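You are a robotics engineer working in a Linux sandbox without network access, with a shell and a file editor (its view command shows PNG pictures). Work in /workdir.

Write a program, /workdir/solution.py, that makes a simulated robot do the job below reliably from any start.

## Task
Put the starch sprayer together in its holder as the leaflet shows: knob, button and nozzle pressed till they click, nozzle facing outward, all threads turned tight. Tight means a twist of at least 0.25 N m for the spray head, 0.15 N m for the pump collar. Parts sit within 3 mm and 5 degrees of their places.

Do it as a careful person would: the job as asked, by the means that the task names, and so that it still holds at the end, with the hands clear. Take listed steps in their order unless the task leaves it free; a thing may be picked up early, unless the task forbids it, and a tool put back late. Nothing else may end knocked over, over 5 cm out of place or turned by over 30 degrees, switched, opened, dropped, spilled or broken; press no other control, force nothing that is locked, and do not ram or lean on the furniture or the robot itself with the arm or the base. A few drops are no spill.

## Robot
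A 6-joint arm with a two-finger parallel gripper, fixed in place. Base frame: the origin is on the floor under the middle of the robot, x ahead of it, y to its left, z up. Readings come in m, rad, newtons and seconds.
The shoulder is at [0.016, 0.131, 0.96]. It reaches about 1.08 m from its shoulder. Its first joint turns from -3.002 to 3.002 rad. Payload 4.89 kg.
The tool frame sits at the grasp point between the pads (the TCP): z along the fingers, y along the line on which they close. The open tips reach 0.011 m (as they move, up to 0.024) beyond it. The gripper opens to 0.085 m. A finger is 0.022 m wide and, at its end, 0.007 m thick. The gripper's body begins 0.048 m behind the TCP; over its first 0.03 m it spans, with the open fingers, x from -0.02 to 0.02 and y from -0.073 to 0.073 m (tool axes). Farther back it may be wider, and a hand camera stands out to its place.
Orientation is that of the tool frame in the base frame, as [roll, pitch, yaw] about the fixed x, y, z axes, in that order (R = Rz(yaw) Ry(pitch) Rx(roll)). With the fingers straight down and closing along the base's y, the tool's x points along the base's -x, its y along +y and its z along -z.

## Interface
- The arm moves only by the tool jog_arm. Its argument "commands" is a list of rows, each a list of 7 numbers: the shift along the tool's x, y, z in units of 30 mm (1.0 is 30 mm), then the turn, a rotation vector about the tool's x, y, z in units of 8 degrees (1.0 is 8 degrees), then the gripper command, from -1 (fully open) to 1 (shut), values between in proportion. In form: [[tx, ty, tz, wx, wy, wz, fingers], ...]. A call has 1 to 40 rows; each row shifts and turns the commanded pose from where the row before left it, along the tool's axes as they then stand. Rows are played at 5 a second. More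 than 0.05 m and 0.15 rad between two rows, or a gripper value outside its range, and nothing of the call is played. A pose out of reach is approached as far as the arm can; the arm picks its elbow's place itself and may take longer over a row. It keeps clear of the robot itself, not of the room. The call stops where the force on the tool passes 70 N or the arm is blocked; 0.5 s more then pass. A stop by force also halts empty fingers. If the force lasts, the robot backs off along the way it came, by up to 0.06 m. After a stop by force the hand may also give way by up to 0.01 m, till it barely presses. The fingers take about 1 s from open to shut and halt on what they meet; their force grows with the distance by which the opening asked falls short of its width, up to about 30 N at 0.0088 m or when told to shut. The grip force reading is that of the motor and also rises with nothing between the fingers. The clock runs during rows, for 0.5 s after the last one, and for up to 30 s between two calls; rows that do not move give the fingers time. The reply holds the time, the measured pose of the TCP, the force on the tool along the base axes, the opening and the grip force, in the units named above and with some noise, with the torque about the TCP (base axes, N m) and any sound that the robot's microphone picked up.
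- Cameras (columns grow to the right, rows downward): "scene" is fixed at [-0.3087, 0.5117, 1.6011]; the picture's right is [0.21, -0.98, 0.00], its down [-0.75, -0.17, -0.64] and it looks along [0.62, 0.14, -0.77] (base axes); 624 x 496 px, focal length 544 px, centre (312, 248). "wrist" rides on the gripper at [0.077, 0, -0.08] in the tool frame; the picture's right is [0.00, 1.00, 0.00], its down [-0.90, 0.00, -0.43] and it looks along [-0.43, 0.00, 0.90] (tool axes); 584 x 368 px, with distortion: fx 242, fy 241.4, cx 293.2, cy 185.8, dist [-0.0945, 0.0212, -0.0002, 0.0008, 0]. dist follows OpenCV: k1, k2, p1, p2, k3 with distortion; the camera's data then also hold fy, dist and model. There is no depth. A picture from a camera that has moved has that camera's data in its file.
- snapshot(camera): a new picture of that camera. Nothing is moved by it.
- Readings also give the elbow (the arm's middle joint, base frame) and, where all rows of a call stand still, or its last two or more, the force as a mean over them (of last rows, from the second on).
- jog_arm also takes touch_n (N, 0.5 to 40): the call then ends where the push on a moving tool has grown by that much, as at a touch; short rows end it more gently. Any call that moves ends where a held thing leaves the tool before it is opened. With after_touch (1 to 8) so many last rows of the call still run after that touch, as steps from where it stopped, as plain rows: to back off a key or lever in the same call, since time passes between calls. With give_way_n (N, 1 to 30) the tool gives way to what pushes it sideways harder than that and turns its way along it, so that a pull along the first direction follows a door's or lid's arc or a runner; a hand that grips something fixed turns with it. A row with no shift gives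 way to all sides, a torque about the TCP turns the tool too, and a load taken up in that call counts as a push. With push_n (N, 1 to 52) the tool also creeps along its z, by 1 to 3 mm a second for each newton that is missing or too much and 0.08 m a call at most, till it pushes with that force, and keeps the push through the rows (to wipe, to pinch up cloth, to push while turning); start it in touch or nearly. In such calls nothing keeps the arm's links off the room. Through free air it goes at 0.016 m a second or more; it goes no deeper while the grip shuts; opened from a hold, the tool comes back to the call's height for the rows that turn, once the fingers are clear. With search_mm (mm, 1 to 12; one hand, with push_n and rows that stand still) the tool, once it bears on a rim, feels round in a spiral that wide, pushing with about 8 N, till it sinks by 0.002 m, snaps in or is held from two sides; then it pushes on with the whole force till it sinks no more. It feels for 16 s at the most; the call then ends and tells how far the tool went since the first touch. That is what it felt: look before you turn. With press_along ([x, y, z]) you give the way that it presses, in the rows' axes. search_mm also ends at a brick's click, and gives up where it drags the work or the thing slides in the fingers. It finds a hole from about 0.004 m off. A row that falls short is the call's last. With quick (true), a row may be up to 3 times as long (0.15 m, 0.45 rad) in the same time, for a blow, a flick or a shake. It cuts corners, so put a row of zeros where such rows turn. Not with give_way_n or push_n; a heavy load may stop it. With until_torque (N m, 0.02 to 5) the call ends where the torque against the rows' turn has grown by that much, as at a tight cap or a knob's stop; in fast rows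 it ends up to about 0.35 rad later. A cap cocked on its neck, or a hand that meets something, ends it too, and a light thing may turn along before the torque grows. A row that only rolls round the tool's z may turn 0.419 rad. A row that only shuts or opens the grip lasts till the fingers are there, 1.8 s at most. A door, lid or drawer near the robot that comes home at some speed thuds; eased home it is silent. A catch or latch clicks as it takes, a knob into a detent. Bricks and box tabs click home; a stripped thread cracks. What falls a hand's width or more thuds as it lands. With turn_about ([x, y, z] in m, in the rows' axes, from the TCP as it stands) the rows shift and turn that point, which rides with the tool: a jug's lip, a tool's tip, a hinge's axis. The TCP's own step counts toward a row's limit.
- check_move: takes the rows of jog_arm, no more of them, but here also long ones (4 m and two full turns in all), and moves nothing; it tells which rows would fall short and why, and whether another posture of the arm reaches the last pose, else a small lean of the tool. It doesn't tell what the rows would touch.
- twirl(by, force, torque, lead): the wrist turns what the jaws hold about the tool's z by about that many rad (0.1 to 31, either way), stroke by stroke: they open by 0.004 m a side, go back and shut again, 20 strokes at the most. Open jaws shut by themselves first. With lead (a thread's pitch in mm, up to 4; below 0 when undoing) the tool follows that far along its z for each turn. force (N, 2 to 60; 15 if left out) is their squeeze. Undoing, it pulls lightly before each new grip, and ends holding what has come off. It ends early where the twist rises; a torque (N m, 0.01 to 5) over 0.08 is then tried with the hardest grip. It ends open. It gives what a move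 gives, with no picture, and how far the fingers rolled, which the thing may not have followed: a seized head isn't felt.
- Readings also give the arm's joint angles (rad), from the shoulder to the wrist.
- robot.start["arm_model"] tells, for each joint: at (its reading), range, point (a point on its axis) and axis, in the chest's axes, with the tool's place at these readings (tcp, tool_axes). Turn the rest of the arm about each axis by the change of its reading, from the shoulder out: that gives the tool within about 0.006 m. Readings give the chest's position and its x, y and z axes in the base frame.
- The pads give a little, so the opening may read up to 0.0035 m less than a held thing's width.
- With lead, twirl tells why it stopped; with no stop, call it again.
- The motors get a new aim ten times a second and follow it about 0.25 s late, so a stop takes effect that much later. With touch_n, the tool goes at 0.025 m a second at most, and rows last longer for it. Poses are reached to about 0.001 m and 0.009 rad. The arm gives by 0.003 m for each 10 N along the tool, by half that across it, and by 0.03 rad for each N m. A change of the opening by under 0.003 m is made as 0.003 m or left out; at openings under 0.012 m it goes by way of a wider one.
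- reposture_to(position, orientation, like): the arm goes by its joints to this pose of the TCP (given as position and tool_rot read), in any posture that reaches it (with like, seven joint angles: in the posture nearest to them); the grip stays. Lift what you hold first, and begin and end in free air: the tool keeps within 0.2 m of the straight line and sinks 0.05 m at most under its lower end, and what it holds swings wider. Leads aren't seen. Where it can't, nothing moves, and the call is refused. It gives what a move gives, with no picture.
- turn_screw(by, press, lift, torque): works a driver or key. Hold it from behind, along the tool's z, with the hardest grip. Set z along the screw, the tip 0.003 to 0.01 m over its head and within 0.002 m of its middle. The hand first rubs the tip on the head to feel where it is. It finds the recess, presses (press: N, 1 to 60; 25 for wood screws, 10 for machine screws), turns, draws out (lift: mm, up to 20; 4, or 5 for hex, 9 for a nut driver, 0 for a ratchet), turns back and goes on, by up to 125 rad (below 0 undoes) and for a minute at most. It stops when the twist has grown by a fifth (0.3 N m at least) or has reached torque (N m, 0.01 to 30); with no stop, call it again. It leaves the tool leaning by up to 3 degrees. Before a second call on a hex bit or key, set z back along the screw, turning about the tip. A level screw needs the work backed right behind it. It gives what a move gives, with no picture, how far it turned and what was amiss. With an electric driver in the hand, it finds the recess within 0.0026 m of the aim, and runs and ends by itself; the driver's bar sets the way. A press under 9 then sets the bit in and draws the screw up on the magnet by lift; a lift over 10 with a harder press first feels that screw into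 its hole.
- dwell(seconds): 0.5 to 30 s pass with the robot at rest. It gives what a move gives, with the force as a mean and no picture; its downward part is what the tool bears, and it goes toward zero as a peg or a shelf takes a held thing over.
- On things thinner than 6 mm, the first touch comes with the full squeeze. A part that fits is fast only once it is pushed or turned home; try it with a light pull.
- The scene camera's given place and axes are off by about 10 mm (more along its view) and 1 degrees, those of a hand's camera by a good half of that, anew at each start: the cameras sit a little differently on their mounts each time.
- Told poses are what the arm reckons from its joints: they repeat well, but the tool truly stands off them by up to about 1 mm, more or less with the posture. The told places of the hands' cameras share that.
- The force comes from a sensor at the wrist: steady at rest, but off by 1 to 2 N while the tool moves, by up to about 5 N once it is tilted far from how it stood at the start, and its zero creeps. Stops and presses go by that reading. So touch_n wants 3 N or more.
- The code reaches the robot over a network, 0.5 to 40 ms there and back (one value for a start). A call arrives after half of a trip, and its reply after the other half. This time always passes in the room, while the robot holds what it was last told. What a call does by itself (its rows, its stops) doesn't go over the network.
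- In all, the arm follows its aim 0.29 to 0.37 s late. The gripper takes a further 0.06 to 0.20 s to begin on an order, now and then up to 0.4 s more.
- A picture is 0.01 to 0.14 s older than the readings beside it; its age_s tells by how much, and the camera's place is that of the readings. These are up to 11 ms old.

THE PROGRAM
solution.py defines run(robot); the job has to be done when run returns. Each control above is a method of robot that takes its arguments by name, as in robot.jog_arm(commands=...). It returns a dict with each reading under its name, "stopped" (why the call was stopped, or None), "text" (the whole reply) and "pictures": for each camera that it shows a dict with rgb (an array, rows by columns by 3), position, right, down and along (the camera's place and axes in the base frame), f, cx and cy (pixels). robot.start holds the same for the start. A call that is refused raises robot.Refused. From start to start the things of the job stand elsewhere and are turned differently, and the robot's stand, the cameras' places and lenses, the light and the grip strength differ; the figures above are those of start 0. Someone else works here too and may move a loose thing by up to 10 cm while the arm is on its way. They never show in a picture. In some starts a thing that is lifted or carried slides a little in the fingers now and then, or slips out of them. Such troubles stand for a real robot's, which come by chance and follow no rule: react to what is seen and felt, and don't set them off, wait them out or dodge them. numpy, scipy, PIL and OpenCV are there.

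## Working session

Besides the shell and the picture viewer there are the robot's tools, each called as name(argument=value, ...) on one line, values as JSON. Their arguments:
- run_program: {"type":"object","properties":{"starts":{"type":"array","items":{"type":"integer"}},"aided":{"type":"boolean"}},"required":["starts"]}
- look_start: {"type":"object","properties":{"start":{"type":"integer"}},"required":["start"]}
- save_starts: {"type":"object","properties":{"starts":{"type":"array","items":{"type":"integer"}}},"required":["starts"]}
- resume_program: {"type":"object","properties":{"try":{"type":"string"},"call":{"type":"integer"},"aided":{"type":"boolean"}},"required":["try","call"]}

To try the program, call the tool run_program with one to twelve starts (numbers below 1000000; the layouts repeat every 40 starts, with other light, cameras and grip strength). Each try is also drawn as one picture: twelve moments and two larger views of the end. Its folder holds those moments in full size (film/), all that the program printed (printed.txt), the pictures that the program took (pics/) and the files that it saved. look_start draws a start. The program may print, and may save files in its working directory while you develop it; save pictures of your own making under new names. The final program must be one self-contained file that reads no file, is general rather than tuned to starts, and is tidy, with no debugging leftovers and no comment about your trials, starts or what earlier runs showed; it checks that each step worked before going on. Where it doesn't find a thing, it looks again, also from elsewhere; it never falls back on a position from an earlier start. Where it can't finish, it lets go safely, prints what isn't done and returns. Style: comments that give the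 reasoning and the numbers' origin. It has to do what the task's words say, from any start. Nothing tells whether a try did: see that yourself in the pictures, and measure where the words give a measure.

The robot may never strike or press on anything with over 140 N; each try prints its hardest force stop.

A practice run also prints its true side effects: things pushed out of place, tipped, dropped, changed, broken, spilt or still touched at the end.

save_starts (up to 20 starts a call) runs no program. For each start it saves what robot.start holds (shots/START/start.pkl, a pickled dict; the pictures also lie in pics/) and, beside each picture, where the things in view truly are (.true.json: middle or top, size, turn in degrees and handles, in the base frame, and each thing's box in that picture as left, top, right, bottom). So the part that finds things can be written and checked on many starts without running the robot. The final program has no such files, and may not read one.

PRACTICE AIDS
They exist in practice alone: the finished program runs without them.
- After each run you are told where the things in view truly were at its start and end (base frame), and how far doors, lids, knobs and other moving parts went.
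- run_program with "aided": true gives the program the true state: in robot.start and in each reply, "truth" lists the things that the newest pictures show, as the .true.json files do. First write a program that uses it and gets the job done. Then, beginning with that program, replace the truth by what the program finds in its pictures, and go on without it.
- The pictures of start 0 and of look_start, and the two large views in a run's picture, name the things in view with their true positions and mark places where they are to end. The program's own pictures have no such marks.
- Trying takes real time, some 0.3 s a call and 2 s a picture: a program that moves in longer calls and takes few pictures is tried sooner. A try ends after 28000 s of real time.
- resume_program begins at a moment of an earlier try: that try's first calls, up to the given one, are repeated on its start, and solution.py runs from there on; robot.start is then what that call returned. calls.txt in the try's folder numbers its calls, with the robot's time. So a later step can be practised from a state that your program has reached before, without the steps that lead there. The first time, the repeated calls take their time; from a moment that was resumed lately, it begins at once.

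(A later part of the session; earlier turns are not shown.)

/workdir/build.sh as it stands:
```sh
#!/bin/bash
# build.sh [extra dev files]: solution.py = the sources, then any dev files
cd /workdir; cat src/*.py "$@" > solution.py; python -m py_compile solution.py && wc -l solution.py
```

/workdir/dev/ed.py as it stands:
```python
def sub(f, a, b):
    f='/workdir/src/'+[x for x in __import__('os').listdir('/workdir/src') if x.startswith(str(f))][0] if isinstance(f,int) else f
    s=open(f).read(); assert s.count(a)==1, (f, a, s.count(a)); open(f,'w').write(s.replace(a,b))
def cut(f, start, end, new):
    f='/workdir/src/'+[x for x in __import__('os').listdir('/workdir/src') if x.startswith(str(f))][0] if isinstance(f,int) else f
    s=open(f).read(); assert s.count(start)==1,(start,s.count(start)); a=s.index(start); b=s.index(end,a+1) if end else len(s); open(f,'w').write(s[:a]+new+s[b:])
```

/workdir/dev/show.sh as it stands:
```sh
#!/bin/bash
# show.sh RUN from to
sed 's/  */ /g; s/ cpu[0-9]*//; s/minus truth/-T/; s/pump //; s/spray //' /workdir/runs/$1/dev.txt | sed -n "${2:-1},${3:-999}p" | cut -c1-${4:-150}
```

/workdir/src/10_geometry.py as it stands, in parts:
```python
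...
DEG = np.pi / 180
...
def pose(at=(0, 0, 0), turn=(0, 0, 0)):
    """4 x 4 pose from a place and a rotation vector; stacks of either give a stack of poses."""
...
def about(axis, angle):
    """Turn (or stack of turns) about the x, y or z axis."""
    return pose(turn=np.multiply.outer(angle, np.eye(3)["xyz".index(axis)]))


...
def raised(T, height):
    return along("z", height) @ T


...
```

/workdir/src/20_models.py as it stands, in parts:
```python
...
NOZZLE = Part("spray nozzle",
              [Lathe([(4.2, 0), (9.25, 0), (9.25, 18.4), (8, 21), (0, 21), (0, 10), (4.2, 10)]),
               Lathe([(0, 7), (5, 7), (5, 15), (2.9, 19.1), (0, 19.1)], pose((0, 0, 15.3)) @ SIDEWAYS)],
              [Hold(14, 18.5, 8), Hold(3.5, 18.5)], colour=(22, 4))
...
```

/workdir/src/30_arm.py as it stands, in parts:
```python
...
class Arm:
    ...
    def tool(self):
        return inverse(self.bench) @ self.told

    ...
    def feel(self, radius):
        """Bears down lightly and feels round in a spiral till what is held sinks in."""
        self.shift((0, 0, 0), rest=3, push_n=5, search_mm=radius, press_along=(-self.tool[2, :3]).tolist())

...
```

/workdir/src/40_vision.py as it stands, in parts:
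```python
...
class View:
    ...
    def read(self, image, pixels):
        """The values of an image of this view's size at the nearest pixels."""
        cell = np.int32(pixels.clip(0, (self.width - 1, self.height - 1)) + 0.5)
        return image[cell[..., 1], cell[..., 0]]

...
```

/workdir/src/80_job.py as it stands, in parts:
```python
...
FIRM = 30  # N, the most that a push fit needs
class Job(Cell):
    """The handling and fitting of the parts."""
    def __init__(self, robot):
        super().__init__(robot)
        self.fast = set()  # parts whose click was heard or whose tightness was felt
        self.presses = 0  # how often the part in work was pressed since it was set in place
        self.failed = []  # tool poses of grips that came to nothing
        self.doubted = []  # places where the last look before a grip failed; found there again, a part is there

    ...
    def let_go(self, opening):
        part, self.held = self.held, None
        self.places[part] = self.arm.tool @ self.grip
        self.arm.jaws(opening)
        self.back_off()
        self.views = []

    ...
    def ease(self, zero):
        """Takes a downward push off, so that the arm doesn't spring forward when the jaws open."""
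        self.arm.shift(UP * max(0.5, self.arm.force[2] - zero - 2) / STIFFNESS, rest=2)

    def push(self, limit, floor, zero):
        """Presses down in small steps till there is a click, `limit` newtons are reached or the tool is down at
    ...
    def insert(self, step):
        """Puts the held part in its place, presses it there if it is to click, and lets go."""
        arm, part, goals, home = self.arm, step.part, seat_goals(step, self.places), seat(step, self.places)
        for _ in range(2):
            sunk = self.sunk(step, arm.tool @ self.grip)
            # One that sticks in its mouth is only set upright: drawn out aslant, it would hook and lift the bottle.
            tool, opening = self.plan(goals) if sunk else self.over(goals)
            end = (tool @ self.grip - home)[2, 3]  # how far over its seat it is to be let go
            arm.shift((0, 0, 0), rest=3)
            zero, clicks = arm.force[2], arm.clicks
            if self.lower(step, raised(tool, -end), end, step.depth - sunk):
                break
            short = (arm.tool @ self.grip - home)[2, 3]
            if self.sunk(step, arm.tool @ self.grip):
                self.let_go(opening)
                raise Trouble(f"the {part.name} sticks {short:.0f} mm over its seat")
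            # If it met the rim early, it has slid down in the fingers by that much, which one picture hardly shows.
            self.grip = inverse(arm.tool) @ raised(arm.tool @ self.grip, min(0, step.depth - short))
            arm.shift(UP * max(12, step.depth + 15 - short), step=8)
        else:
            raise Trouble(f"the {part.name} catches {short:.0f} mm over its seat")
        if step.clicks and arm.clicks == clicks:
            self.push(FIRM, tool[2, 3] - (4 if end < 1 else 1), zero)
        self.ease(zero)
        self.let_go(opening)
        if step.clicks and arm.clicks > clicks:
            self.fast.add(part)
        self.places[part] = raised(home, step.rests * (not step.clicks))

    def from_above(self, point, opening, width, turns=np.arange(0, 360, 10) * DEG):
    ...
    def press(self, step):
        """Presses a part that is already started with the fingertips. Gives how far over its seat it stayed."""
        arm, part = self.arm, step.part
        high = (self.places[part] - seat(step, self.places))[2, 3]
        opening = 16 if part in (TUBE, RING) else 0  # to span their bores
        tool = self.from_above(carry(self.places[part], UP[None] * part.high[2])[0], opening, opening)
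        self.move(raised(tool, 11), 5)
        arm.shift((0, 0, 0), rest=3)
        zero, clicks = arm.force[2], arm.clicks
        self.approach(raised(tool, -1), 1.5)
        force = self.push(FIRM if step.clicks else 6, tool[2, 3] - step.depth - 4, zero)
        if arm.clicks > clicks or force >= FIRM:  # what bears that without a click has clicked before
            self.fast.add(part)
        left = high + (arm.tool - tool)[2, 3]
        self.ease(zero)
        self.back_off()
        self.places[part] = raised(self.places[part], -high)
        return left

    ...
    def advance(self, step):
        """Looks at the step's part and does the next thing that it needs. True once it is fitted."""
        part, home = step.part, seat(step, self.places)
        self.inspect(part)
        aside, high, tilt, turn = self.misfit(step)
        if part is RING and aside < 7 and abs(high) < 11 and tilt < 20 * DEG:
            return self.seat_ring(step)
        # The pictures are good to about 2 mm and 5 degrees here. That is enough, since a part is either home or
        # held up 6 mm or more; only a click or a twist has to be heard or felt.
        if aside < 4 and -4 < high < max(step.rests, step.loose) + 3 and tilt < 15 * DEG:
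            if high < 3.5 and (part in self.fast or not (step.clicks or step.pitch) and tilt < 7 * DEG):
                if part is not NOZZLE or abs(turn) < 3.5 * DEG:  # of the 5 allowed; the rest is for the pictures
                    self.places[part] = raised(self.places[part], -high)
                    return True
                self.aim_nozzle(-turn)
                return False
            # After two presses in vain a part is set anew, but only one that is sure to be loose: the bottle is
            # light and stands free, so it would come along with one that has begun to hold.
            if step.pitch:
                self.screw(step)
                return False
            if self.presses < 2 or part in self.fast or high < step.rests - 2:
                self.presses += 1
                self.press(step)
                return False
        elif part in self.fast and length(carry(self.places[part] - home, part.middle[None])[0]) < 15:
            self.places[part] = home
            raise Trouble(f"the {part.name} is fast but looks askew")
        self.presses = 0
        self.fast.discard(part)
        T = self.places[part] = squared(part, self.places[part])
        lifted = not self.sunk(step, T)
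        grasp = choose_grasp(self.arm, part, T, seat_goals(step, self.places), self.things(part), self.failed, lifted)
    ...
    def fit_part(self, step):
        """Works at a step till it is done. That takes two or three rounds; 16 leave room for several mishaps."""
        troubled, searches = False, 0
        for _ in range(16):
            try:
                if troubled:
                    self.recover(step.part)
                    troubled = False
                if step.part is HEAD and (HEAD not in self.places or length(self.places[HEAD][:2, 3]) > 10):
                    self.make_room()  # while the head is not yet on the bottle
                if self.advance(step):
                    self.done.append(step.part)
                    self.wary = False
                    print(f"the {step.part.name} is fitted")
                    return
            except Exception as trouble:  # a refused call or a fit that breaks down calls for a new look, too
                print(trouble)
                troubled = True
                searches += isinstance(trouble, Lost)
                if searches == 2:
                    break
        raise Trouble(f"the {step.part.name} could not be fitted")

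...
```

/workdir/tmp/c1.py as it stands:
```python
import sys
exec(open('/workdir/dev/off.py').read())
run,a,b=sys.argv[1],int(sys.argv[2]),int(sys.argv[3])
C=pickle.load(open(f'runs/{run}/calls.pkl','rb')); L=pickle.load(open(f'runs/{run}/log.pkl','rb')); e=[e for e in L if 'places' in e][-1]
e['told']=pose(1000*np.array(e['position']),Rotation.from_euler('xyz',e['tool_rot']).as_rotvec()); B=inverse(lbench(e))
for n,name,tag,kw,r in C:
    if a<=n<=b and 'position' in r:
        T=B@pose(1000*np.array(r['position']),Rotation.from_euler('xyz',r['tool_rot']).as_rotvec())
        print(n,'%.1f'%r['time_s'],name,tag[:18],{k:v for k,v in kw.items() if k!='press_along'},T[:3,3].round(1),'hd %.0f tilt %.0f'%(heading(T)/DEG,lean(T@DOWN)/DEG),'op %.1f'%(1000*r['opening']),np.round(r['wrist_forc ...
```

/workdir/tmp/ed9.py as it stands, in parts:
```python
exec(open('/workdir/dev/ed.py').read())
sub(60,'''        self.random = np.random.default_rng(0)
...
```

```bash
cd /workdir; dev/show.sh 034_start330 150 263 140 | grep -v "approach\|bottle\|held"; echo; dev/show.sh 034_start345 133 216 140 | grep -v "approach\|bottle\|held" | head -50
```

```text
[605 1341s] inspect nozzle 258.2 27.6 0.0 0.0 -0.0 -153.0 q 0.61 | -T [0.3 0.2 0.7] tilt 0/0 yaw -153/-153
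[605 1341s] pick nozzle tilt 20 cost 4.1 open 36 w 18
[615 1360s] insert
[618 1370s] insert TROUBLE the nozzle left the fingers
[618 1370s] recover
[637 1393s] stock 6 nozzle:86,39,10/88
[653 1424s] inspect nozzle 85.8 39.6 9.6 -89.5 15.9 11.9 q 0.52 | -T [-0.4 0.3 0.4] tilt 91/90 yaw -3/-2
[653 1424s] restage
[653 1424s] pick nozzle tilt 13 cost 9.4 open 36 w 18
[664 1450s] put_down
[669 1462s] grip change [ 0.2 -0.1 0. ] [-0. 0. -0.6] | -T [-0.1 -0.2 0.6] tilt 90/86 yaw 11/11
[690 1495s] inspect nozzle 17.5 -240.9 9.3 -90.9 6.5 21.4 q 0.59 | -T [-0.6 0.4 0.1] tilt 90/90 yaw 9/10
[690 1495s] restage
[690 1495s] pick nozzle tilt 40 cost 15.4 open 36 w 18
[700 1518s] put_down
[705 1527s] grip change [2.6 0.1 0. ] [ 0. -0. -0.8] | -T [-0.2 -0.1 0.6] tilt 1/2 yaw -139/-138
[705 1527s] put_down TROUBLE as it sits in the hand, the nozzle can't be put there
[705 1527s] restage TROUBLE as it sits in the hand, the nozzle can't be put there
[705 1527s] recover
[705 1527s] put_down
[709 1535s] grip change [-0.9 -0.1 -0. ] [-0. 0. -0.] | -T [ 0.1 0.1 -0.2] tilt 90/92 yaw 30/28
[734 1568s] stock 6 nozzle:21,-242,10/90
[750 1594s] inspect nozzle 20.7 -241.9 9.4 -91.6 -8.3 37.0 q 0.56 | -T [-0.1 0.7 0.2] tilt 90/90 yaw 29/29
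[750 1594s] pick nozzle tilt 50 cost 13.7 open 36 w 18
[760 1614s] insert
[764 1620s] grip change [-1.8 -0. 0. ] [0. 0. 0.4] | -T [0.3 1.6 1. ] tilt 0/6 yaw 19/45
[769 1627s] lower True part [ 55.2 -0.2 142.8]
[780 1638s] inspect TROUBLE the nozzle is not where it was thought to be
[780 1638s] recover
[800 1661s] stock 8 nozzle:246,-157,7/53
[816 1696s] inspect nozzle 243.7 -158.3 9.6 -89.0 17.0 6.7 q 0.55 | -T [-0.4 0.2 0.5] tilt 91/90 yaw -7/-6
[816 1696s] restage
[816 1696s] pick nozzle tilt 15 cost 11.5 open 24 w 18
[826 1718s] put_down
[829 1722s] grip change [-1. -0.1 0. ] [ 0. -0. 0.3] | -T [0.5 0.5 0.3] tilt 90/88 yaw -10/-9
[851 1756s] inspect nozzle 13.6 -239.4 9.7 -88.7 20.4 7.6 q 0.55 | -T [-0.2 0.7 0.4] tilt 91/90 yaw -8/-8
[851 1756s] pick nozzle tilt 51 cost 13.7 open 36 w 18
[861 1776s] insert
[865 1782s] grip change [ 0.3 0. -0. ] [-0. -0. -0.3] | -T [ 0.1 -1.1 -0.1] tilt 0/1 yaw 19/26
[870 1789s] lower True part [5.540e+01 1.000e-01 1.421e+02]
[882 1804s] inspect TROUBLE the nozzle is not where it was thought to be
[882 1804s] recover
[902 1829s] stock 8 nozzle:75,150,10/91
[920 1865s] inspect nozzle 75.0 150.0 9.4 -79.2 -67.4 87.8 q 0.59 | -T [-0.1 0.1 0.2] tilt 90/90 yaw 98/99
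[920 1865s] restage
[920 1865s] pick nozzle tilt 11 cost 8.4 open 36 w 18
[930 1891s] put_down
[935 1903s] grip change [-1.2 0. -0. ] [-0. -0. 1.] | -T [ 0.1 -0.5 -0.5] tilt 90/86 yaw 89/90
[956 1936s] inspect nozzle 30.8 -234.3 9.5 -81.8 -61.2 80.4 q 0.71 | -T [0.8 0.3 0.3] tilt 91/90 yaw 90/90
[956 1936s] pick nozzle tilt 51 cost 13.3 open 36 w 18
[966 1956s] insert
[970 1963s] grip change [ 0.2 -0. 0. ] [ 0. 0. -0.3] | -T [ 0.2 0.3 -0.1] tilt 0/3 yaw 19/25
[975 1969s] lower True part [ 55.4 -1. 140.1]
[986 1982s] inspect nozzle 55.5 -0.3 141.7 -15.9 32.5 22.0 q 0.59 | -T [ 0.1 0. -0.2] tilt 36/36 yaw 20/19
[986 1982s] pick nozzle tilt 16 cost 4.0 open 36 w 18
[996 1996s] insert
[996 1996s] insert TROUBLE as it sits in the hand, the nozzle can't be put there
[996 1996s] recover
[996 1996s] put_down
[999 2000s] grip change [-0.3 0.2 -0. ] [0. 0. 0.] | -T [0.4 1. 0.1] tilt 0/0 yaw 20/20
[1024 2029s] stock 6 nozzle:16,-232,-0/0
[1040 2056s] inspect nozzle 15.3 -231.9 -0.0 0.0 -0.0 19.8 q 0.55 | -T [ 0. -0.1 0.7] tilt 0/0 yaw 20/20
[1040 2056s] pick nozzle tilt 0 cost 1.9 open 36 w 18
[1050 2071s] insert
[1055 2078s] grip change [-0.5 -0.1 -0. ] [-0. 0. -0.2] | -T [-0.7 -0.2 -0.2] tilt 0/0 yaw 19/19
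[1060 2084s] lower True part [ 55.6 -0.9 140.6]
[1070 2095s] inspect nozzle 56.6 -0.5 132.7 0.5 -0.6 -6.7 q 0.23 | -T [-3.9 -2.7 -4.5] tilt 1/33 yaw -7/15
[1070 2095s] press
[1090 2123s] push 31 2 F [ 6.2 0.9 31.5]
[1101 2134s] inspect nozzle 54.1 -1.4 139.2 -4.9 38.9 14.6 q 0.55 | -T [0. 0.6 0.7] tilt 39/39 yaw 15/14
[1101 2134s] recover
[1121 2158s] stock 8
[1129 2167s] inspect nozzle 52.7 -0.8 139.2 -1.7 44.5 11.0 q 0.41 | -T [-0.7 0.4 -0.2] tilt 44/39 yaw 13/14
[1129 2167s] recover
[1129 2167s] stock 10
[1135 2174s] inspect nozzle 53.4 -1.6 133.0 -2.2 2.5 -3.9 q 0.22 | -T [-5.5 -2.1 -0.4] tilt 3/39 yaw -4/14
[1135 2174s] finish

[549 1163s] inspect nozzle -65.4 167.3 0.0 -0.0 -0.0 148.1 q 0.51 | -T [-0.5 -0.1 -0.2] tilt 0/0 yaw 148/149
[549 1163s] pick nozzle tilt 0 cost 1.6 open 36 w 18
[559 1184s] insert
[562 1194s] insert TROUBLE the nozzle left the fingers
[562 1194s] recover
[582 1219s] stock 6 nozzle:-51,143,21/176
[597 1250s] inspect nozzle -51.4 143.0 20.9 175.8 -37.3 0.6 q 0.46 | -T [-0.4 0.4 -0.2] tilt 180/180 yaw -24/-24
[597 1250s] restage
[597 1250s] pick nozzle tilt 20 cost 11.6 open 36 w 18
[607 1301s] put_down
[612 1311s] grip change [0. 0.1 0. ] [-0. 0. 0.4] | -T [-0.9 -0.2 -0.2] tilt 90/89 yaw -65/-100
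[633 1344s] inspect nozzle -61.2 -232.6 0.0 0.0 0.0 -130.8 q 0.47 | -T [ 0.7 0.2 -0.2] tilt 0/0 yaw -131/-131
[633 1344s] pick nozzle tilt 0 cost 2.1 open 36 w 18
[643 1362s] insert
[648 1372s] grip change [-0. 0.2 0. ] [ 0. 0. -0.5] | -T [-0.9 -0.2 -0.6] tilt 0/0 yaw 20/20
[653 1378s] lower True part [ 54.9 -1.5 141.4]
[665 1392s] inspect TROUBLE the nozzle is not where it was thought to be
[665 1392s] recover
[684 1414s] stock 8 nozzle:11,-270,21/178
[699 1443s] inspect nozzle 10.6 -270.0 21.0 -179.5 -6.5 -2.9 q 0.44 | -T [ 0.3 -0.1 -0. ] tilt 178/180 yaw 4/6
[699 1443s] restage
[699 1443s] pick nozzle tilt 41 cost 10.3 open 36 w 18
[709 1490s] put_down
[714 1499s] grip change [0.2 0.1 0. ] [ 0. 0. -0.3] | -T [-0.1 -0.3 -1. ] tilt 90/90 yaw -130/-128
[735 1533s] inspect nozzle -86.6 -239.9 10.0 -31.5 96.6 -81.6 q 0.56 | -T [ 0.5 0.1 -0.1] tilt 90/90 yaw -126/-125
[735 1533s] pick nozzle tilt 51 cost 13.8 open 36 w 18
[745 1556s] insert
[751 1566s] grip change [0.4 0. 0. ] [-0. 0. 0.2] | -T [-0.1 -1.4 -0.5] tilt 0/2 yaw 19/36
[756 1572s] lower True part [ 54.7 -1. 141. ]
[767 1584s] inspect nozzle 54.2 -1.4 142.2 2.9 0.0 36.2 q 0.59 | -T [-0.4 -0.6 0.1] tilt 3/3 yaw 36/36
[767 1584s] press
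[792 1617s] push 31 2 F [ 0.4 4.4 30.3]
[803 1629s] inspect nozzle 56.7 -0.7 138.4 4.5 -18.5 42.6 q 0.49 | -T [ 0. -1.1 -0.9] tilt 19/18 yaw 43/41
[803 1629s] recover
[822 1652s] stock 8
[830 1661s] inspect nozzle 56.1 -0.5 138.9 4.7 -16.3 41.9 q 0.57 | -T [-0.1 -0.8 -0.4] tilt 17/18 yaw 42/41
[830 1661s] recover
[830 1661s] stock 10
[837 1669s] inspect nozzle 56.0 -0.0 138.3 6.0 -16.5 41.7 q 0.57 | -T [-0.2 -0.5 -1. ] tilt 17/18 yaw 42/41
[837 1669s] recover
[837 1669s] stock 12
[844 1677s] inspect nozzle 55.9 -0.3 138.8 5.6 -16.8 41.9 q 0.55 | -T [-0.4 -0.8 -0.5] tilt 17/18 yaw 42/41
[844 1677s] recover
[844 1677s] stock 14
[851 1686s] inspect nozzle 55.8 -0.1 138.1 5.9 -16.5 42.3 q 0.56 | -T [-0.4 -0.6 -1.2] tilt 17/18 yaw 43/41
[851 1686s] recover
[851 1686s] stock 16
[858 1694s] inspect nozzle 56.0 -0.5 138.9 5.0 -16.6 42.3 q 0.55 | -T [-0.3 -0.8 -0.4] tilt 17/18 yaw 43/41
[858 1694s] recover
[858 1694s] stock 18
```

```bash
cd /workdir; cat > dev/y4.py <<'EOF'
# ---- own fault injection: nozzle set 15 degrees round, once
_seat, _insert = seat, Job.insert
_state = dict(twist=0, todo=1)
def seat(step, places):
    return _seat(step, places) @ about('z', _state['twist'] * DEG * (step.part is NOZZLE))
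def _insert2(job, step):
    if step.part is NOZZLE and _state['todo']: _state.update(twist=15, todo=0)
    try: return _insert(job, step)
    finally: _state.update(twist=0)
Job.insert = _insert2
EOF
python dev/mkresume.py 030_start294 474 8; ./build.sh dev/spy.py dev/y1.py dev/y4.py dev/z2.py; sed -n 470,476p runs/030_start294/calls.txt | cut -c1-150
```

```text
resume at call 474 inspect spray nozzle
2058 solution.py
470 804.8 s jog_arm
471 807.2 s jog_arm
472 808.5 s jog_arm
473 809.3 s jog_arm
474 809.3 s snapshot
475 811.5 s jog_arm
476 812.9 s jog_arm
```

resume_program(try="030_start294", call=474, aided=true)

```text
start 294: the program ran to its end; ended at 914 s after 70 calls; force stops 0; side effects: none; picture: runs/035_start294/film.png
truly, at the start (base frame, m): dip tube middle [0.437, 0.326, 0.791], turned -138.0 degrees; sealing ring middle [0.622, 0.262, 0.756], turned -45.0 degrees; pump barrel middle [0.529, 0.291, 0.785], turned 36.0 degrees; pump plunger middle [0.583, 0.59, 0.8], turned -45.0 degrees; spray head middle [0.697, 0.492, 0.765], turned 78.0 degrees; pump collar middle [0.525, 0.438, 0.749], turned 129.0 degrees; pump knob middle [0.779, 0.288, 0.75], turned 34.0 degrees; thumb button middle [0.398, 0.538, 0.749], turned 139.0 degrees; spray nozzle middle [0.391, 0.455, 0.75], turned 161.0 degrees; brown lead middle [0.335, 0.66, 0.743]; yellow lead middle [0.246, 0.749, 0.743]; brown plug middle [0.41, 0.687, 0.746], turned -45.0 degrees; brown plug middle [0.362, 0.735, 0.746], turned -45.0 degrees; yellow plug middle [0.322, 0.775, 0.746], turned -45.0 degrees; blue plug middle [0.457, 0.64, 0.746], turned -45.0 degrees; yellow plug middle [0.273, 0.824, 0.746], turned -45.0 degrees
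truly, at the end (base frame, m): spray head middle [0.601, 0.404, 0.867], turned -44.0 degrees; pump collar middle [0.605, 0.4, 0.889], turned 105.0 degrees; pump knob middle [0.605, 0.401, 0.919], turned 49.0 degrees; thumb button middle [0.569, 0.435, 0.87], turned 78.0 degrees; spray nozzle middle [0.648, 0.359, 0.883], turned -42.0 degrees; starch bottle middle [0.605, 0.4, 0.803], turned -45.0 degrees; blue plug middle [0.457, 0.64, 0.746], turned -45.0 degrees; leaflet middle [0.844, 0.611, 0.873], turned -45.0 degrees; brown plug middle [0.41, 0.687, 0.746], turned -45.0 degrees; brown lead middle [0.335, 0.66, 0.743]
the spray nozzle is fitted
the sprayer is put together
cpu 5 s, 70 calls, 9 pictures
```

```bash
cd /workdir; dev/show.sh 035_start294 1 40 150; python tmp/c1.py 035_start294 44 62
```

```text
[11 827s] inspect nozzle -186.7 -110.1 0.0 0.0 -0.0 -152.0 q 0.52 | -T [-0.3 -0.6 0. ] tilt 0/0 yaw -152/-154
[11 827s] pick nozzle tilt 0 cost 1.8 open 36 w 18
[19 843s] approach True [ 0.6 0.1 -0.1] F [-0.4 -0.1 0.9]
[21 846s] held 18.9
[21 846s] insert
[27 859s] grip change [0.2 0. 0. ] [-0. 0. 1.5] | -T [ 0.4 0.3 -0.5] tilt 0/0 yaw 15/14
[32 865s] approach True [ 0.1 -0.4 1.8] F [-0.2 -0.5 4.6] part [ 54.6 1.5 142. ]
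[32 865s] lower True part [ 54.6 1.5 142. ]
[42 877s] push 13 1 F [ 1. -0.4 13.1] part [ 55.2 2.7 131.6]
[52 887s] bottle -0.5 0.8 0.6 0.1 -0.0 -0.3 true [-1.1 0.4 63.5] head -0.1 0.6 102.6 0.0 -0.1 2.4
[52 887s] inspect nozzle 55.0 2.7 133.0 0.6 -3.2 14.9 q 0.70 | -T [0.4 0.4 0.3] tilt 3/3 yaw 15/15
[52 887s] aim_nozzle
[58 894s] approach True [ 0. 0. -0.2] F [-0.3 -0.3 0.5]
[69 908s] bottle 0.0 1.4 0.4 0.1 -0.1 -1.1 true [-0.4 1.1 63.5] head 0.3 1.2 102.4 0.0 -0.1 1.6
[69 908s] inspect nozzle 54.6 2.9 133.0 1.4 -0.8 2.9 q 0.59 | -T [-0. 0.2 0.1] tilt 2/3 yaw 3/3
[69 908s] finish
44 879.7 jog_arm insert spray nozzl {'commands': 1} [ 54.1   1.9 161.3] hd -152 tilt 0 op 25.9 [-0.1  0.5  1.1]  
45 880.7 jog_arm insert spray nozzl {'commands': 2} [ 54.1   1.7 191.4] hd -152 tilt 0 op 25.9 [-1.1 -0.1  0.5]  
46 882.4 jog_arm inspect spray nozz {'commands': 1} [ 54.1   1.7 191.5] hd -152 tilt 0 op 85.1 [-0.6 -0.1  0.3]  
47 883.6 jog_arm inspect spray nozz {'commands': 2} [114.8 -47.4 182.2] hd -160 tilt 0 op 85.1 [0.  0.6 0.7]  
48 884.4 jog_arm inspect spray nozz {'commands': 1} [114.7 -47.2 182. ] hd -160 tilt 0 op 85.1 [0.1 0.3 1.3]  
50 886.1 jog_arm inspect spray nozz {'commands': 4} [ 69.4  75.3 182. ] hd -160 tilt 0 op 85.1 [-0.9  0.5  0.1]  
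51 886.9 jog_arm inspect spray nozz {'commands': 1} [ 69.6  75.1 182.4] hd -160 tilt 0 op 85.1 [0. 0. 0.]  
53 888.8 jog_arm aim_nozzle  {'commands': 1} [ 69.6  75.1 182.4] hd -160 tilt 0 op 30.7 [-0.2  0.1  0.3]  
54 889.8 jog_arm aim_nozzle  {'commands': 1} [ 69.6  74.8 193.7] hd -160 tilt 0 op 30.7 [-0.3  0.3 -0.1]  
55 890.8 jog_arm aim_nozzle  {'commands': 2} [ 54.2   2.4 194. ] hd -165 tilt 0 op 30.7 [0.5 0.4 0.5]  
56 891.6 jog_arm aim_nozzle  {'commands': 1} [ 55.3   2.9 188.4] hd -165 tilt 0 op 30.7 [-0.4  0.5  0.9]  
57 892.5 jog_arm aim_nozzle  {'commands': 1} [ 54.4   2.9 183.3] hd -165 tilt 0 op 30.7 [-0.2  0.1  0.4]  
58 893.9 jog_arm approach  {'commands': 4, 'touch_n': 5} [ 54.7   2.7 163.2] hd -165 tilt 0 op 30.7 [-0.4  0.   0.5]  
59 895.1 jog_arm aim_nozzle  {'commands': 1} [ 54.7   2.7 163.5] hd -165 tilt 0 op 18.9 [0.1 0.2 1.1]  
60 898.0 jog_arm aim_nozzle  {'commands': 11, 'until_torque': 0.3} [ 55.    2.2 163.6] hd -178 tilt 0 op 18.9 [-0.7  0.1  0.5]  
61 899.0 jog_arm aim_nozzle  {'commands': 1} [ 54.9   2.3 163.6] hd -178 tilt 0 op 30.1 [-0.9  0.   0.9]  
62 900.1 jog_arm aim_nozzle  {'commands': 2} [ 54.8   2.4 193.3] hd -178 tilt 0 op 30.1 [-0.1  0.2  0. ]  
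```

```bash
cd /workdir; python tmp/c1.py 034_start345 772 794 | cut -c1-140; grep -n "press" runs/034_start345/dev.txt | head
```

```text
772 1591.4 jog_arm press spray nozzle {'commands': 1} [ 54.1  -2.7 207.7] hd -120 tilt 0 op 0.0 [-0.1 -0.1 -0.1]  
773 1592.4 jog_arm press spray nozzle {'commands': 2} [ 55.2  -2.3 198.7] hd -120 tilt 0 op 0.0 [-0.1 -0.2 -0.3]  
774 1593.7 jog_arm press spray nozzle {'commands': 3} [ 54.9  -2.3 198.6] hd -120 tilt 0 op 0.0 [-0.1 -0.4 -0.3]  
775 1596.1 jog_arm approach  {'commands': 9, 'touch_n': 5} [ 54.9  -1.9 188.5] hd -120 tilt 0 op 0.0 [ 0.5 -0.3  3.5]  
776 1597.4 jog_arm press spray nozzle {'commands': 3} [ 54.5  -2.5 187.6] hd -120 tilt 0 op 0.0 [ 0.4 -0.9  4.8]  
777 1598.6 jog_arm press spray nozzle {'commands': 3} [ 55.   -2.8 187.2] hd -120 tilt 0 op 0.0 [ 0.5 -1.5  7.1]  
778 1599.9 jog_arm press spray nozzle {'commands': 3} [ 55.4  -2.8 186.7] hd -120 tilt 0 op 0.0 [ 0.6 -2.1  8.2]  
779 1601.1 jog_arm press spray nozzle {'commands': 3} [ 55.5  -2.5 185.9] hd -120 tilt 0 op 0.0 [ 0.7 -1.9 10.6]  
780 1602.3 jog_arm press spray nozzle {'commands': 3} [ 55.5  -2.8 185.4] hd -120 tilt 0 op 0.0 [ 0.6 -2.4 12.3]  
781 1603.6 jog_arm press spray nozzle {'commands': 3} [ 55.6  -2.5 185. ] hd -120 tilt 0 op 0.0 [ 0.7 -2.7 14.2]  
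782 1604.8 jog_arm press spray nozzle {'commands': 3} [ 56.4  -2.5 184.5] hd -120 tilt 0 op 0.0 [ 0.6 -3.3 16.6]  
783 1606.1 jog_arm press spray nozzle {'commands': 3} [ 56.2  -2.4 184.2] hd -120 tilt 0 op 0.0 [ 0.8 -3.6 20.4]  
784 1607.3 jog_arm press spray nozzle {'commands': 3} [ 56.3  -2.2 184.1] hd -120 tilt 1 op 0.0 [ 0.9 -3.7 22.2]  
785 1608.6 jog_arm press spray nozzle {'commands': 3} [ 57.5  -2.5 183.6] hd -120 tilt 1 op 0.0 [ 1.1 -3.7 23.2]  
786 1609.8 jog_arm press spray nozzle {'commands': 3} [ 54.4  -0.7 178. ] hd -120 tilt 0 op 0.0 [ 2.4  3.9 16.2]  
787 1611.1 jog_arm press spray nozzle {'commands': 3} [ 54.8  -0.5 177.6] hd -120 tilt 0 op 0.0 [ 3.2  3.6 17.9]  
788 1612.3 jog_arm press spray nozzle {'commands': 3} [ 55.   -0.1 176.9] hd -120 tilt 0 op 0.0 [ 3.   3.8 20. ]  
789 1613.6 jog_arm press spray nozzle {'commands': 3} [ 54.8   0.  176.6] hd -120 tilt 0 op 0.0 [ 4.   3.4 22.2]  
790 1614.8 jog_arm press spray nozzle {'commands': 3} [ 55.1   0.1 176.4] hd -120 tilt 1 op 0.0 [ 4.1  3.1 24.6]  
791 1616.0 jog_arm press spray nozzle {'commands': 3} [ 55.3   0.1 176.3] hd -120 tilt 1 op 0.0 [ 4.2  4.2 27.9]  
792 1617.3 jog_arm press spray nozzle {'commands': 3} [ 55.4   0.6 176.1] hd -120 tilt 1 op 0.0 [ 3.5  3.  30.1]  
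793 1618.5 jog_arm press spray nozzle {'commands': 3} [ 54.5  -1.  177.9] hd -120 tilt 0 op 0.0 [2.1 2.4 6.2]  
794 1619.6 jog_arm press spray nozzle {'commands': 2} [ 54.5  -2.3 205.5] hd -120 tilt 0 op 0.0 [0.7 0.  0. ]  
25:[131 202s cpu22] press
113:[451 1024s cpu41] press
128:[516 1118s cpu45] press
179:[767 1584s cpu162] press
```

```bash
cd /workdir; python - <<'EOF'
exec(open('dev/ed.py').read())
sub(80, '''        self.presses = 0  # how often the part in work was pressed since it was set in place
''', '''        self.presses = []  # the forces that the part in work was pressed with since it was set in place
''')
sub(80, '''        if step.clicks and arm.clicks == clicks:
            self.push(FIRM, tool[2, 3] - (4 if end < 1 else 1), zero)
        self.ease(zero)
        self.let_go(opening)
        if step.clicks and arm.clicks > clicks:
            self.fast.add(part)
        self.places[part] = raised(home, step.rests * (not step.clicks))
''', '''        floor = tool[2, 3] - (4 if end < 1 else 1)  # where the fingers can't follow it to its seat, they stop short
        if step.clicks and arm.clicks == clicks and self.push(FIRM, floor, zero) >= FIRM and arm.clicks == clicks:
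            self.ease(zero)  # it stands on a rim
            arm.feel(4)
            self.push(FIRM, floor, zero)
        self.ease(zero)
        self.let_go(opening)
        if step.clicks and arm.clicks > clicks:
            self.fast.add(part)
        if part in self.fast or step.rests <= step.loose:
            self.places[part] = raised(home, step.rests * (not step.clicks))
        else:  # it only perches there, and may lean or fall
            self.unsure.add(part)
''')
sub(80, '''        force = self.push(FIRM if step.clicks else 6, tool[2, 3] - step.depth - 4, zero)
        if arm.clicks > clicks or force >= FIRM:  # what bears that without a click has clicked before
            self.fast.add(part)
''', '''        self.presses.append(self.push(FIRM if step.clicks else 6, tool[2, 3] - step.depth - 4, zero))
        if arm.clicks > clicks:
            self.fast.add(part)
        elif step.clicks:  # it may have been pushed askew
            self.unsure.add(part)
''')
sub(80, '''        if aside < 4 and -4 < high < max(step.rests, step.loose) + 3 and tilt < 15 * DEG:
            if high < 3.5 and (part in self.fast or not (step.clicks or step.pitch) and tilt < 7 * DEG):
''', '''        if aside < 4 and -4 < high < step.loose + 3 and tilt < 15 * DEG:
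            borne = max(self.presses, default=0) >= FIRM  # what bears that without a click has clicked before
            if high < 3.5 and (part in self.fast or (borne or not (step.clicks or step.pitch)) and tilt < 7 * DEG):
''')
sub(80, '''            if self.presses < 2 or part in self.fast or high < step.rests - 2:
                self.presses += 1
                self.press(step)
''', '''            if len(self.presses) < 2 or part in self.fast or high < step.rests - 2:
                self.press(step)
''')
sub(80, '''        self.presses = 0
        self.fast.discard(part)
''', '''        self.presses = []
        self.fast.discard(part)
''')
sub(80, '''That takes two or three rounds; 16 leave room for several mishaps."""
        troubled, searches = False, 0
        for _ in range(16):''', '''That takes two or three rounds; 24 leave room for several mishaps."""
        troubled, searches, self.presses = False, 0, []
        for _ in range(24):''')
EOF
cat > dev/y4.py <<'EOF'
# ---- own fault injection: nozzle aimed a few mm off, once
_seat, _insert = seat, Job.insert
_state = dict(off=0, todo=1)
def seat(step, places):
    return pose(np.array(OFF) * _state['off'] * (step.part is NOZZLE)) @ _seat(step, places)
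def _insert2(job, step):
    if step.part is NOZZLE and _state['todo']: _state.update(off=1, todo=0)
    try: return _insert(job, step)
    finally: _state.update(off=0)
Job.insert = _insert2
OFF = (2.5, -2.5, 0)
EOF
./build.sh dev/spy.py dev/y1.py dev/y4.py dev/z2.py; awk 'length>120' src/*.py
```

```text
2067 solution.py
```

resume_program(try="030_start294", call=474, aided=true)

```text
start 294: the program ran to its end; ended at 956 s after 103 calls; force stops 0; side effects: none; picture: runs/036_start294/film.png
truly, at the start (base frame, m): dip tube middle [0.437, 0.326, 0.791], turned -138.0 degrees; sealing ring middle [0.622, 0.262, 0.756], turned -45.0 degrees; pump barrel middle [0.529, 0.291, 0.785], turned 36.0 degrees; pump plunger middle [0.583, 0.59, 0.8], turned -45.0 degrees; spray head middle [0.697, 0.492, 0.765], turned 78.0 degrees; pump collar middle [0.525, 0.438, 0.749], turned 129.0 degrees; pump knob middle [0.779, 0.288, 0.75], turned 34.0 degrees; thumb button middle [0.398, 0.538, 0.749], turned 139.0 degrees; spray nozzle middle [0.391, 0.455, 0.75], turned 161.0 degrees; brown lead middle [0.335, 0.66, 0.743]; yellow lead middle [0.246, 0.749, 0.743]; brown plug middle [0.41, 0.687, 0.746], turned -45.0 degrees; brown plug middle [0.362, 0.735, 0.746], turned -45.0 degrees; yellow plug middle [0.322, 0.775, 0.746], turned -45.0 degrees; blue plug middle [0.457, 0.64, 0.746], turned -45.0 degrees; yellow plug middle [0.273, 0.824, 0.746], turned -45.0 degrees
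truly, at the end (base frame, m): spray head middle [0.6, 0.403, 0.867], turned -42.0 degrees; pump collar middle [0.604, 0.399, 0.889], turned 107.0 degrees; pump knob middle [0.604, 0.4, 0.919], turned 50.0 degrees; thumb button middle [0.567, 0.433, 0.87], turned 80.0 degrees; spray nozzle middle [0.649, 0.359, 0.883], turned -42.0 degrees; starch bottle middle [0.604, 0.399, 0.803], turned -44.0 degrees; blue plug middle [0.457, 0.64, 0.746], turned -45.0 degrees; leaflet middle [0.844, 0.611, 0.873], turned -45.0 degrees; brown plug middle [0.41, 0.687, 0.746], turned -45.0 degrees; brown lead middle [0.335, 0.66, 0.743]
the spray nozzle is fitted
the sprayer is put together
cpu 6 s, 103 calls, 12 pictures
```

```bash
cd /workdir; r=$(ls runs | tail -1); dev/show.sh $r 1 60 150
```

```text
[11 828s] inspect nozzle -186.6 -110.1 0.0 0.0 -0.0 -152.6 q 0.54 | -T [-0.2 -0.6 0. ] tilt 0/0 yaw -153/-154
[11 828s] pick nozzle tilt 0 cost 1.8 open 36 w 18
[19 843s] approach True [-0.3 0.1 -0.2] F [-0.1 0.5 1. ]
[21 846s] held 18.9
[21 846s] insert
[27 859s] grip change [ 0.5 0.1 -0. ] [0. 0. 0.2] | -T [ 0.2 0.7 -0.2] tilt 0/0 yaw 2/0
[32 866s] approach False [ 0.2 -0.1 1.9] F [-0.6 -0.2 0.7] part [ 57.1 -0.7 142.1]
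[32 866s] lower True part [ 57.1 -0.7 142.1]
[49 887s] push 23 0 F [ 3.8 -3.7 23.2] part [ 59.3 0.4 127.7]
[63 908s] bottle -0.1 1.0 -0.0 0.1 0.0 0.3 true [-0.4 1.1 63.5] head 0.3 0.8 102.0 0.0 -0.0 2.9
[63 908s] inspect nozzle 55.7 3.6 141.6 8.8 38.7 -24.2 q 0.46 | -T [ 0.2 -0.5 -0.6] tilt 39/40 yaw -25/-26
[63 908s] pick nozzle tilt 19 cost 3.3 open 36 w 18
[71 917s] approach True [-0.1 0.4 0.2] F [-1.1 0.3 0.4]
[73 920s] held 18.9
[73 920s] insert
[76 922s] grip change [-0.3 0.2 -0. ] [-0. 0. 0.5] | -T [-0.3 -0.3 -0.3] tilt 0/0 yaw 2/2
[81 929s] approach True [-0.2 -0.1 0.4] F [ 1.3 -1.3 3.9] part [ 55.3 3.5 140.4]
[81 929s] lower True part [ 55.3 3.5 140.4]
[90 940s] push 11 1 F [ 2.4 -1.1 12.9] part [ 55.3 3.8 131.5]
[102 954s] bottle -0.7 0.0 0.3 0.0 0.0 0.1 true [-0.4 -0.3 63.5] head -0.2 -0.1 102.3 -0.0 0.0 2.7
[102 954s] inspect nozzle 54.5 2.9 132.5 -0.7 0.8 2.6 q 0.57 | -T [-0.6 -0.1 -0.6] tilt 1/0 yaw 3/3
[102 954s] finish
```

```bash
cd /workdir; sed -i 's/^OFF = .*/OFF = (0, 3.5, 0)/' dev/y4.py; ./build.sh dev/spy.py dev/y1.py dev/y4.py dev/z2.py
```

```text
2067 solution.py
```

resume_program(try="030_start294", call=474, aided=true)

```text
start 294: the program ran to its end; ended at 1172 s after 211 calls; force stops 0; side effects: none; picture: runs/037_start294/film.png
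truly, at the start (base frame, m): dip tube middle [0.437, 0.326, 0.791], turned -138.0 degrees; sealing ring middle [0.622, 0.262, 0.756], turned -45.0 degrees; pump barrel middle [0.529, 0.291, 0.785], turned 36.0 degrees; pump plunger middle [0.583, 0.59, 0.8], turned -45.0 degrees; spray head middle [0.697, 0.492, 0.765], turned 78.0 degrees; pump collar middle [0.525, 0.438, 0.749], turned 129.0 degrees; pump knob middle [0.779, 0.288, 0.75], turned 34.0 degrees; thumb button middle [0.398, 0.538, 0.749], turned 139.0 degrees; spray nozzle middle [0.391, 0.455, 0.75], turned 161.0 degrees; brown lead middle [0.335, 0.66, 0.743]; yellow lead middle [0.246, 0.749, 0.743]; brown plug middle [0.41, 0.687, 0.746], turned -45.0 degrees; brown plug middle [0.362, 0.735, 0.746], turned -45.0 degrees; yellow plug middle [0.322, 0.775, 0.746], turned -45.0 degrees; blue plug middle [0.457, 0.64, 0.746], turned -45.0 degrees; yellow plug middle [0.273, 0.824, 0.746], turned -45.0 degrees
truly, at the end (base frame, m): spray head middle [0.601, 0.404, 0.867], turned -44.0 degrees; pump collar middle [0.605, 0.401, 0.889], turned 105.0 degrees; pump knob middle [0.605, 0.401, 0.919], turned 49.0 degrees; thumb button middle [0.568, 0.435, 0.87], turned 78.0 degrees; spray nozzle middle [0.648, 0.36, 0.883], turned -43.0 degrees; starch bottle middle [0.605, 0.401, 0.803], turned -45.0 degrees; blue plug middle [0.457, 0.64, 0.746], turned -45.0 degrees; leaflet middle [0.844, 0.611, 0.873], turned -45.0 degrees; brown plug middle [0.41, 0.687, 0.746], turned -45.0 degrees; brown lead middle [0.335, 0.66, 0.743]
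the spray nozzle is not where it was thought to be
moving the spray nozzle to a free spot
moving the spray nozzle to a free spot
the spray nozzle is fitted
the sprayer is put together
cpu 49 s, 211 calls, 31 pictures
```

```bash
cd /workdir; r=$(ls runs | tail -1); dev/show.sh $r 1 60 150
```

```text
[11 827s] inspect nozzle -186.8 -110.0 0.0 0.0 -0.0 -151.8 q 0.52 | -T [-0.3 -0.6 0. ] tilt 0/0 yaw -152/-154
[11 827s] pick nozzle tilt 0 cost 1.8 open 36 w 18
[19 843s] approach True [ 0.3 -0.3 0.4] F [-0.9 0.9 0.7]
[21 846s] held 18.9
[21 846s] insert
[27 859s] grip change [0.1 0.1 0. ] [-0. 0. 0.9] | -T [ 0.2 -0.2 -1. ] tilt 0/0 yaw 1/0
[32 866s] approach False [0.3 0.7 1.8] F [-0.4 -0.5 1. ] part [ 54.8 6. 142. ]
[32 866s] lower True part [ 54.8 6. 142. ]
[49 887s] push 22 0 F [ 3.2 -1.6 22.9] part [ 56.9 6.2 126.8]
[62 904s] bottle -0.9 1.7 0.3 0.1 0.0 -2.0 true [-0.4 1.1 63.5] head -0.5 1.5 102.3 0.0 -0.0 0.7
[62 904s] inspect TROUBLE the nozzle is not where it was thought to be
[62 904s] recover
[81 927s] stock 9 nozzle:234,23,21/178
[97 962s] inspect nozzle 234.0 22.8 21.5 175.4 36.5 0.7 q 0.55 | -T [ 0.3 -0.3 0.6] tilt 179/180 yaw 24/23
[97 962s] restage
[97 962s] pick nozzle tilt 40 cost 10.1 open 36 w 18
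[105 1006s] approach True [-0.3 0.3 -0.1] F [ 0.4 -1.4 4.5]
[107 1008s] held 18.9
[107 1008s] put_down
[112 1017s] grip change [0.6 0.1 0. ] [-0. 0. 0.3] | -T [-0.1 0.4 1.2] tilt 90/90 yaw -50/-50
[115 1021s] approach False [0.7 0.2 2.1] F [-1.6 1.6 -3.1] part [ -73.3 -240.7 17.3]
[133 1049s] inspect nozzle -75.0 -237.5 10.0 89.8 -33.4 -59.1 q 0.71 | -T [-0.4 0.6 0.1] tilt 90/90 yaw -59/-59
[133 1049s] restage
[133 1049s] pick nozzle tilt 50 cost 15.1 open 36 w 18
[141 1070s] approach True [-0.1 -0.1 0.1] F [ 1.8 -2.5 3.9]
[143 1073s] held 18.9
[143 1073s] put_down
[148 1079s] grip change [0.2 0. 0. ] [ 0. 0. -0.4] | -T [0.4 0.8 0.6] tilt 0/0 yaw -139/-137
[151 1083s] approach True [ 0.6 0.2 -0.2] F [-2.3 0.1 -0.1] part [ -75.6 -246.5 12.8]
[169 1111s] inspect nozzle -77.6 -250.7 0.0 -0.0 0.0 -161.6 q 0.47 | -T [0.2 0. 0. ] tilt 0/0 yaw -162/-161
[169 1111s] pick nozzle tilt 0 cost 1.8 open 36 w 18
[177 1127s] approach True [ 0.1 -0.5 -0.8] F [-0.4 -0.5 0.1]
[179 1129s] held 18.9
[179 1129s] insert
[184 1140s] grip change [-0.2 0.1 0. ] [ 0. -0. 0.5] | -T [-0.1 0.6 -0.4] tilt 0/0 yaw 0/1
[189 1146s] approach True [0.2 0.3 1.1] F [-1.1 -0.1 2.1] part [ 54.6 2.1 141.4]
[189 1146s] lower True part [ 54.6 2.1 141.4]
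[198 1157s] push 12 1 F [ 1. -1.4 11.9] part [ 55.8 3. 131.9]
[210 1170s] bottle -1.2 1.5 0.4 0.1 -0.0 -1.5 true [-1.1 1.8 63.5] head -0.9 1.3 102.4 0.0 -0.0 1.1
[210 1170s] inspect nozzle 53.1 2.4 133.0 -0.6 2.1 1.8 q 0.54 | -T [-0.3 -0.7 -0.2] tilt 2/0 yaw 2/2
[210 1170s] finish
```

```bash
cd /workdir; for r in 036_start294 037_start294; do python tmp/c1.py $r 32 50 | awk '{$2=$3=$4=$5=$6=""; print}' | cut -c1-110; echo; done;  python tmp/c1.py 037_start294 189 199 | awk '{$2=$3=$4=$5=$6=""; print}' | cut -c1-110
```

```text
32      'touch_n': 4} [ 57.7 -0.6 172.3] hd -167 tilt 0 op 18.9 [-0.6 0.3 0.7] stopped in row 5: the force on 
33      {'commands': 3} [ 57.7 -0.7 172.2] hd -167 tilt 0 op 18.9 [-0.2 0.1 3. ]
34      {'commands': 3} [ 58. -0.6 172.1] hd -167 tilt 0 op 18.9 [-0.7 -0.5 6.7]
35      {'commands': 3} [ 58.5 -0.5 172.1] hd -167 tilt 0 op 18.9 [-1.3 -1. 9.1]
36      {'commands': 3} [ 58.4 -0.6 172. ] hd -167 tilt 0 op 18.9 [-0.8 -2.2 12.8]
37      {'commands': 3} [ 58.5 -0.6 171.9] hd -167 tilt 0 op 18.9 [-0.9 -2.2 14.8]
38      {'commands': 3} [ 59.2 -0.4 171.4] hd -167 tilt 0 op 18.9 [-0.9 -3.4 17.5]
39      {'commands': 3} [ 59. -0.2 170.4] hd -167 tilt 0 op 18.9 [-1.2 -4.4 17.5]
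40      {'commands': 3} [ 59.4 -0.4 169.5] hd -167 tilt 0 op 18.9 [-0.3 -4.6 18.2]
41      {'commands': 3} [ 59.3 -0.5 168.3] hd -167 tilt 0 op 18.9 [ 0.1 -3.1 18.9]
42      {'commands': 3} [ 59.1 -0.4 166.7] hd -167 tilt 0 op 18.9 [-0.6 -4.6 20. ]
43      {'commands': 3} [ 60. -0.2 165.7] hd -167 tilt 0 op 18.9 [-0.5 -4. 21. ]
44      {'commands': 3} [ 59.9 -0.2 165.1] hd -167 tilt 0 op 18.9 [-0.1 -5.4 21.8]
45      {'commands': 3} [ 59.7 -0. 162.7] hd -167 tilt 0 op 18.4 [-1.1 -4.8 20.2]
46      {'commands': 3} [ 59.8 -0.2 162.3] hd -167 tilt 0 op 18.4 [ 0.7 -3.2 22.1]
47      {'commands': 3} [ 59.7 -0.1 160.6] hd -167 tilt 0 op 18.4 [-0.2 -4.3 21.7]
48      {'commands': 3} [ 59.9 -0. 158.4] hd -167 tilt 0 op 18.4 [ 0.3 -4.4 22.4]
49      {'commands': 3} [ 59.7 0.1 157.9] hd -167 tilt 1 op 18.4 [ 1.3 -3.9 22.6]
50      {'commands': 3} [ 58. -0.2 158.2] hd -167 tilt 0 op 18.4 [0.3 0. 4. ]

32      'touch_n': 4} [ 54.7 6. 173. ] hd -167 tilt 1 op 18.9 [-0.6 -0.1 1. ] stopped in row 4: the force on t
33      {'commands': 3} [ 54.8 6. 173. ] hd -167 tilt 1 op 18.9 [-0.2 -0.1 3.7]
34      {'commands': 3} [ 54.8 6. 172.9] hd -167 tilt 1 op 18.9 [ 0.4 -0.7 7.3]
35      {'commands': 3} [ 54.7 6. 172.9] hd -167 tilt 1 op 18.9 [ 0.3 -0.9 9.4]
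36      {'commands': 3} [ 55.1 6.2 172.7] hd -167 tilt 1 op 18.9 [ 0.4 -1.1 13. ]
37      {'commands': 3} [ 55.2 6.3 172.5] hd -167 tilt 1 op 18.9 [ 0.3 -1.3 14.9]
38      {'commands': 3} [ 55.7 6.6 172. ] hd -167 tilt 1 op 18.9 [ 1. -2.5 17.1]
39      {'commands': 3} [ 55.7 6.6 170.5] hd -167 tilt 1 op 18.9 [ 1.2 -1.8 17.6]
40      {'commands': 3} [ 55.8 6.5 169.7] hd -167 tilt 1 op 18.9 [ 0.6 -2.5 18.5]
41      {'commands': 3} [ 55.3 6.1 168.6] hd -167 tilt 1 op 18.9 [ 0.8 -3. 19.2]
42      {'commands': 3} [ 56. 6.5 167.4] hd -167 tilt 1 op 18.9 [ 1.1 -2.4 21. ]
43      {'commands': 3} [ 55.5 6.4 165.1] hd -167 tilt 1 op 18.9 [ 1.8 -2.6 19.5]
44      {'commands': 3} [ 56. 6.4 164.9] hd -167 tilt 1 op 18.9 [ 1.4 -3.1 21.7]
45      {'commands': 3} [ 56.4 6.2 163.8] hd -167 tilt 1 op 18.9 [ 1. -2.6 22.4]
46      {'commands': 3} [ 56.2 6.3 160.9] hd -167 tilt 1 op 18.4 [ 1.2 -2.2 19.6]
47      {'commands': 3} [ 56.3 6.2 160.9] hd -167 tilt 1 op 18.4 [ 1.6 -2.6 21.5]
48      {'commands': 3} [ 56.3 6.2 159.4] hd -167 tilt 1 op 18.4 [ 1.2 -3.2 22.9]
49      {'commands': 3} [ 56.6 6.1 157.8] hd -167 tilt 1 op 18.4 [ 1.2 -3.2 23.3]
50      {'commands': 3} [ 54.3 5.4 158.6] hd -167 tilt 1 op 18.4 [0.4 1. 2.9]

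189      'touch_n': 4} [ 54.7 2.4 171. ] hd -9 tilt 0 op 18.9 [-0.9 0.7 2.1]
190      {'commands': 3} [ 54.7 2.2 170.2] hd -9 tilt 0 op 18.9 [-1.1 0.1 3.7]
191      {'commands': 3} [ 54.8 2.4 169.4] hd -9 tilt 0 op 18.9 [-0.8 -0.1 5.3]
192      {'commands': 3} [ 55.2 2.6 168.9] hd -9 tilt 0 op 18.9 [-0.6 -0.4 6.2]
193      {'commands': 3} [ 55.4 2.8 167.5] hd -9 tilt 0 op 18.9 [-0.9 -0.6 7.4]
194      {'commands': 3} [ 55.6 2.8 167. ] hd -9 tilt 0 op 18.9 [-0.7 -1.1 10.1]
195      {'commands': 3} [ 55.8 2.9 166.5] hd -9 tilt 0 op 18.9 [-0.6 -1.5 12.2]
196      {'commands': 3} [ 56.1 3.1 165.9] hd -9 tilt 0 op 18.9 [-0.4 -1.7 13.8]
197      {'commands': 3} [ 56. 3.1 165.6] hd -9 tilt 0 op 18.9 [ 0.5 -1.7 14.9]
198      {'commands': 3} [ 55.9 3.2 161.5] hd -9 tilt 0 op 18.9 [ 0.1 -1.6 11. ] snap
199      {'commands': 3} [ 54.4 3.1 161.8] hd -9 tilt 0 op 18.9 [0. 1. 1.6]
```

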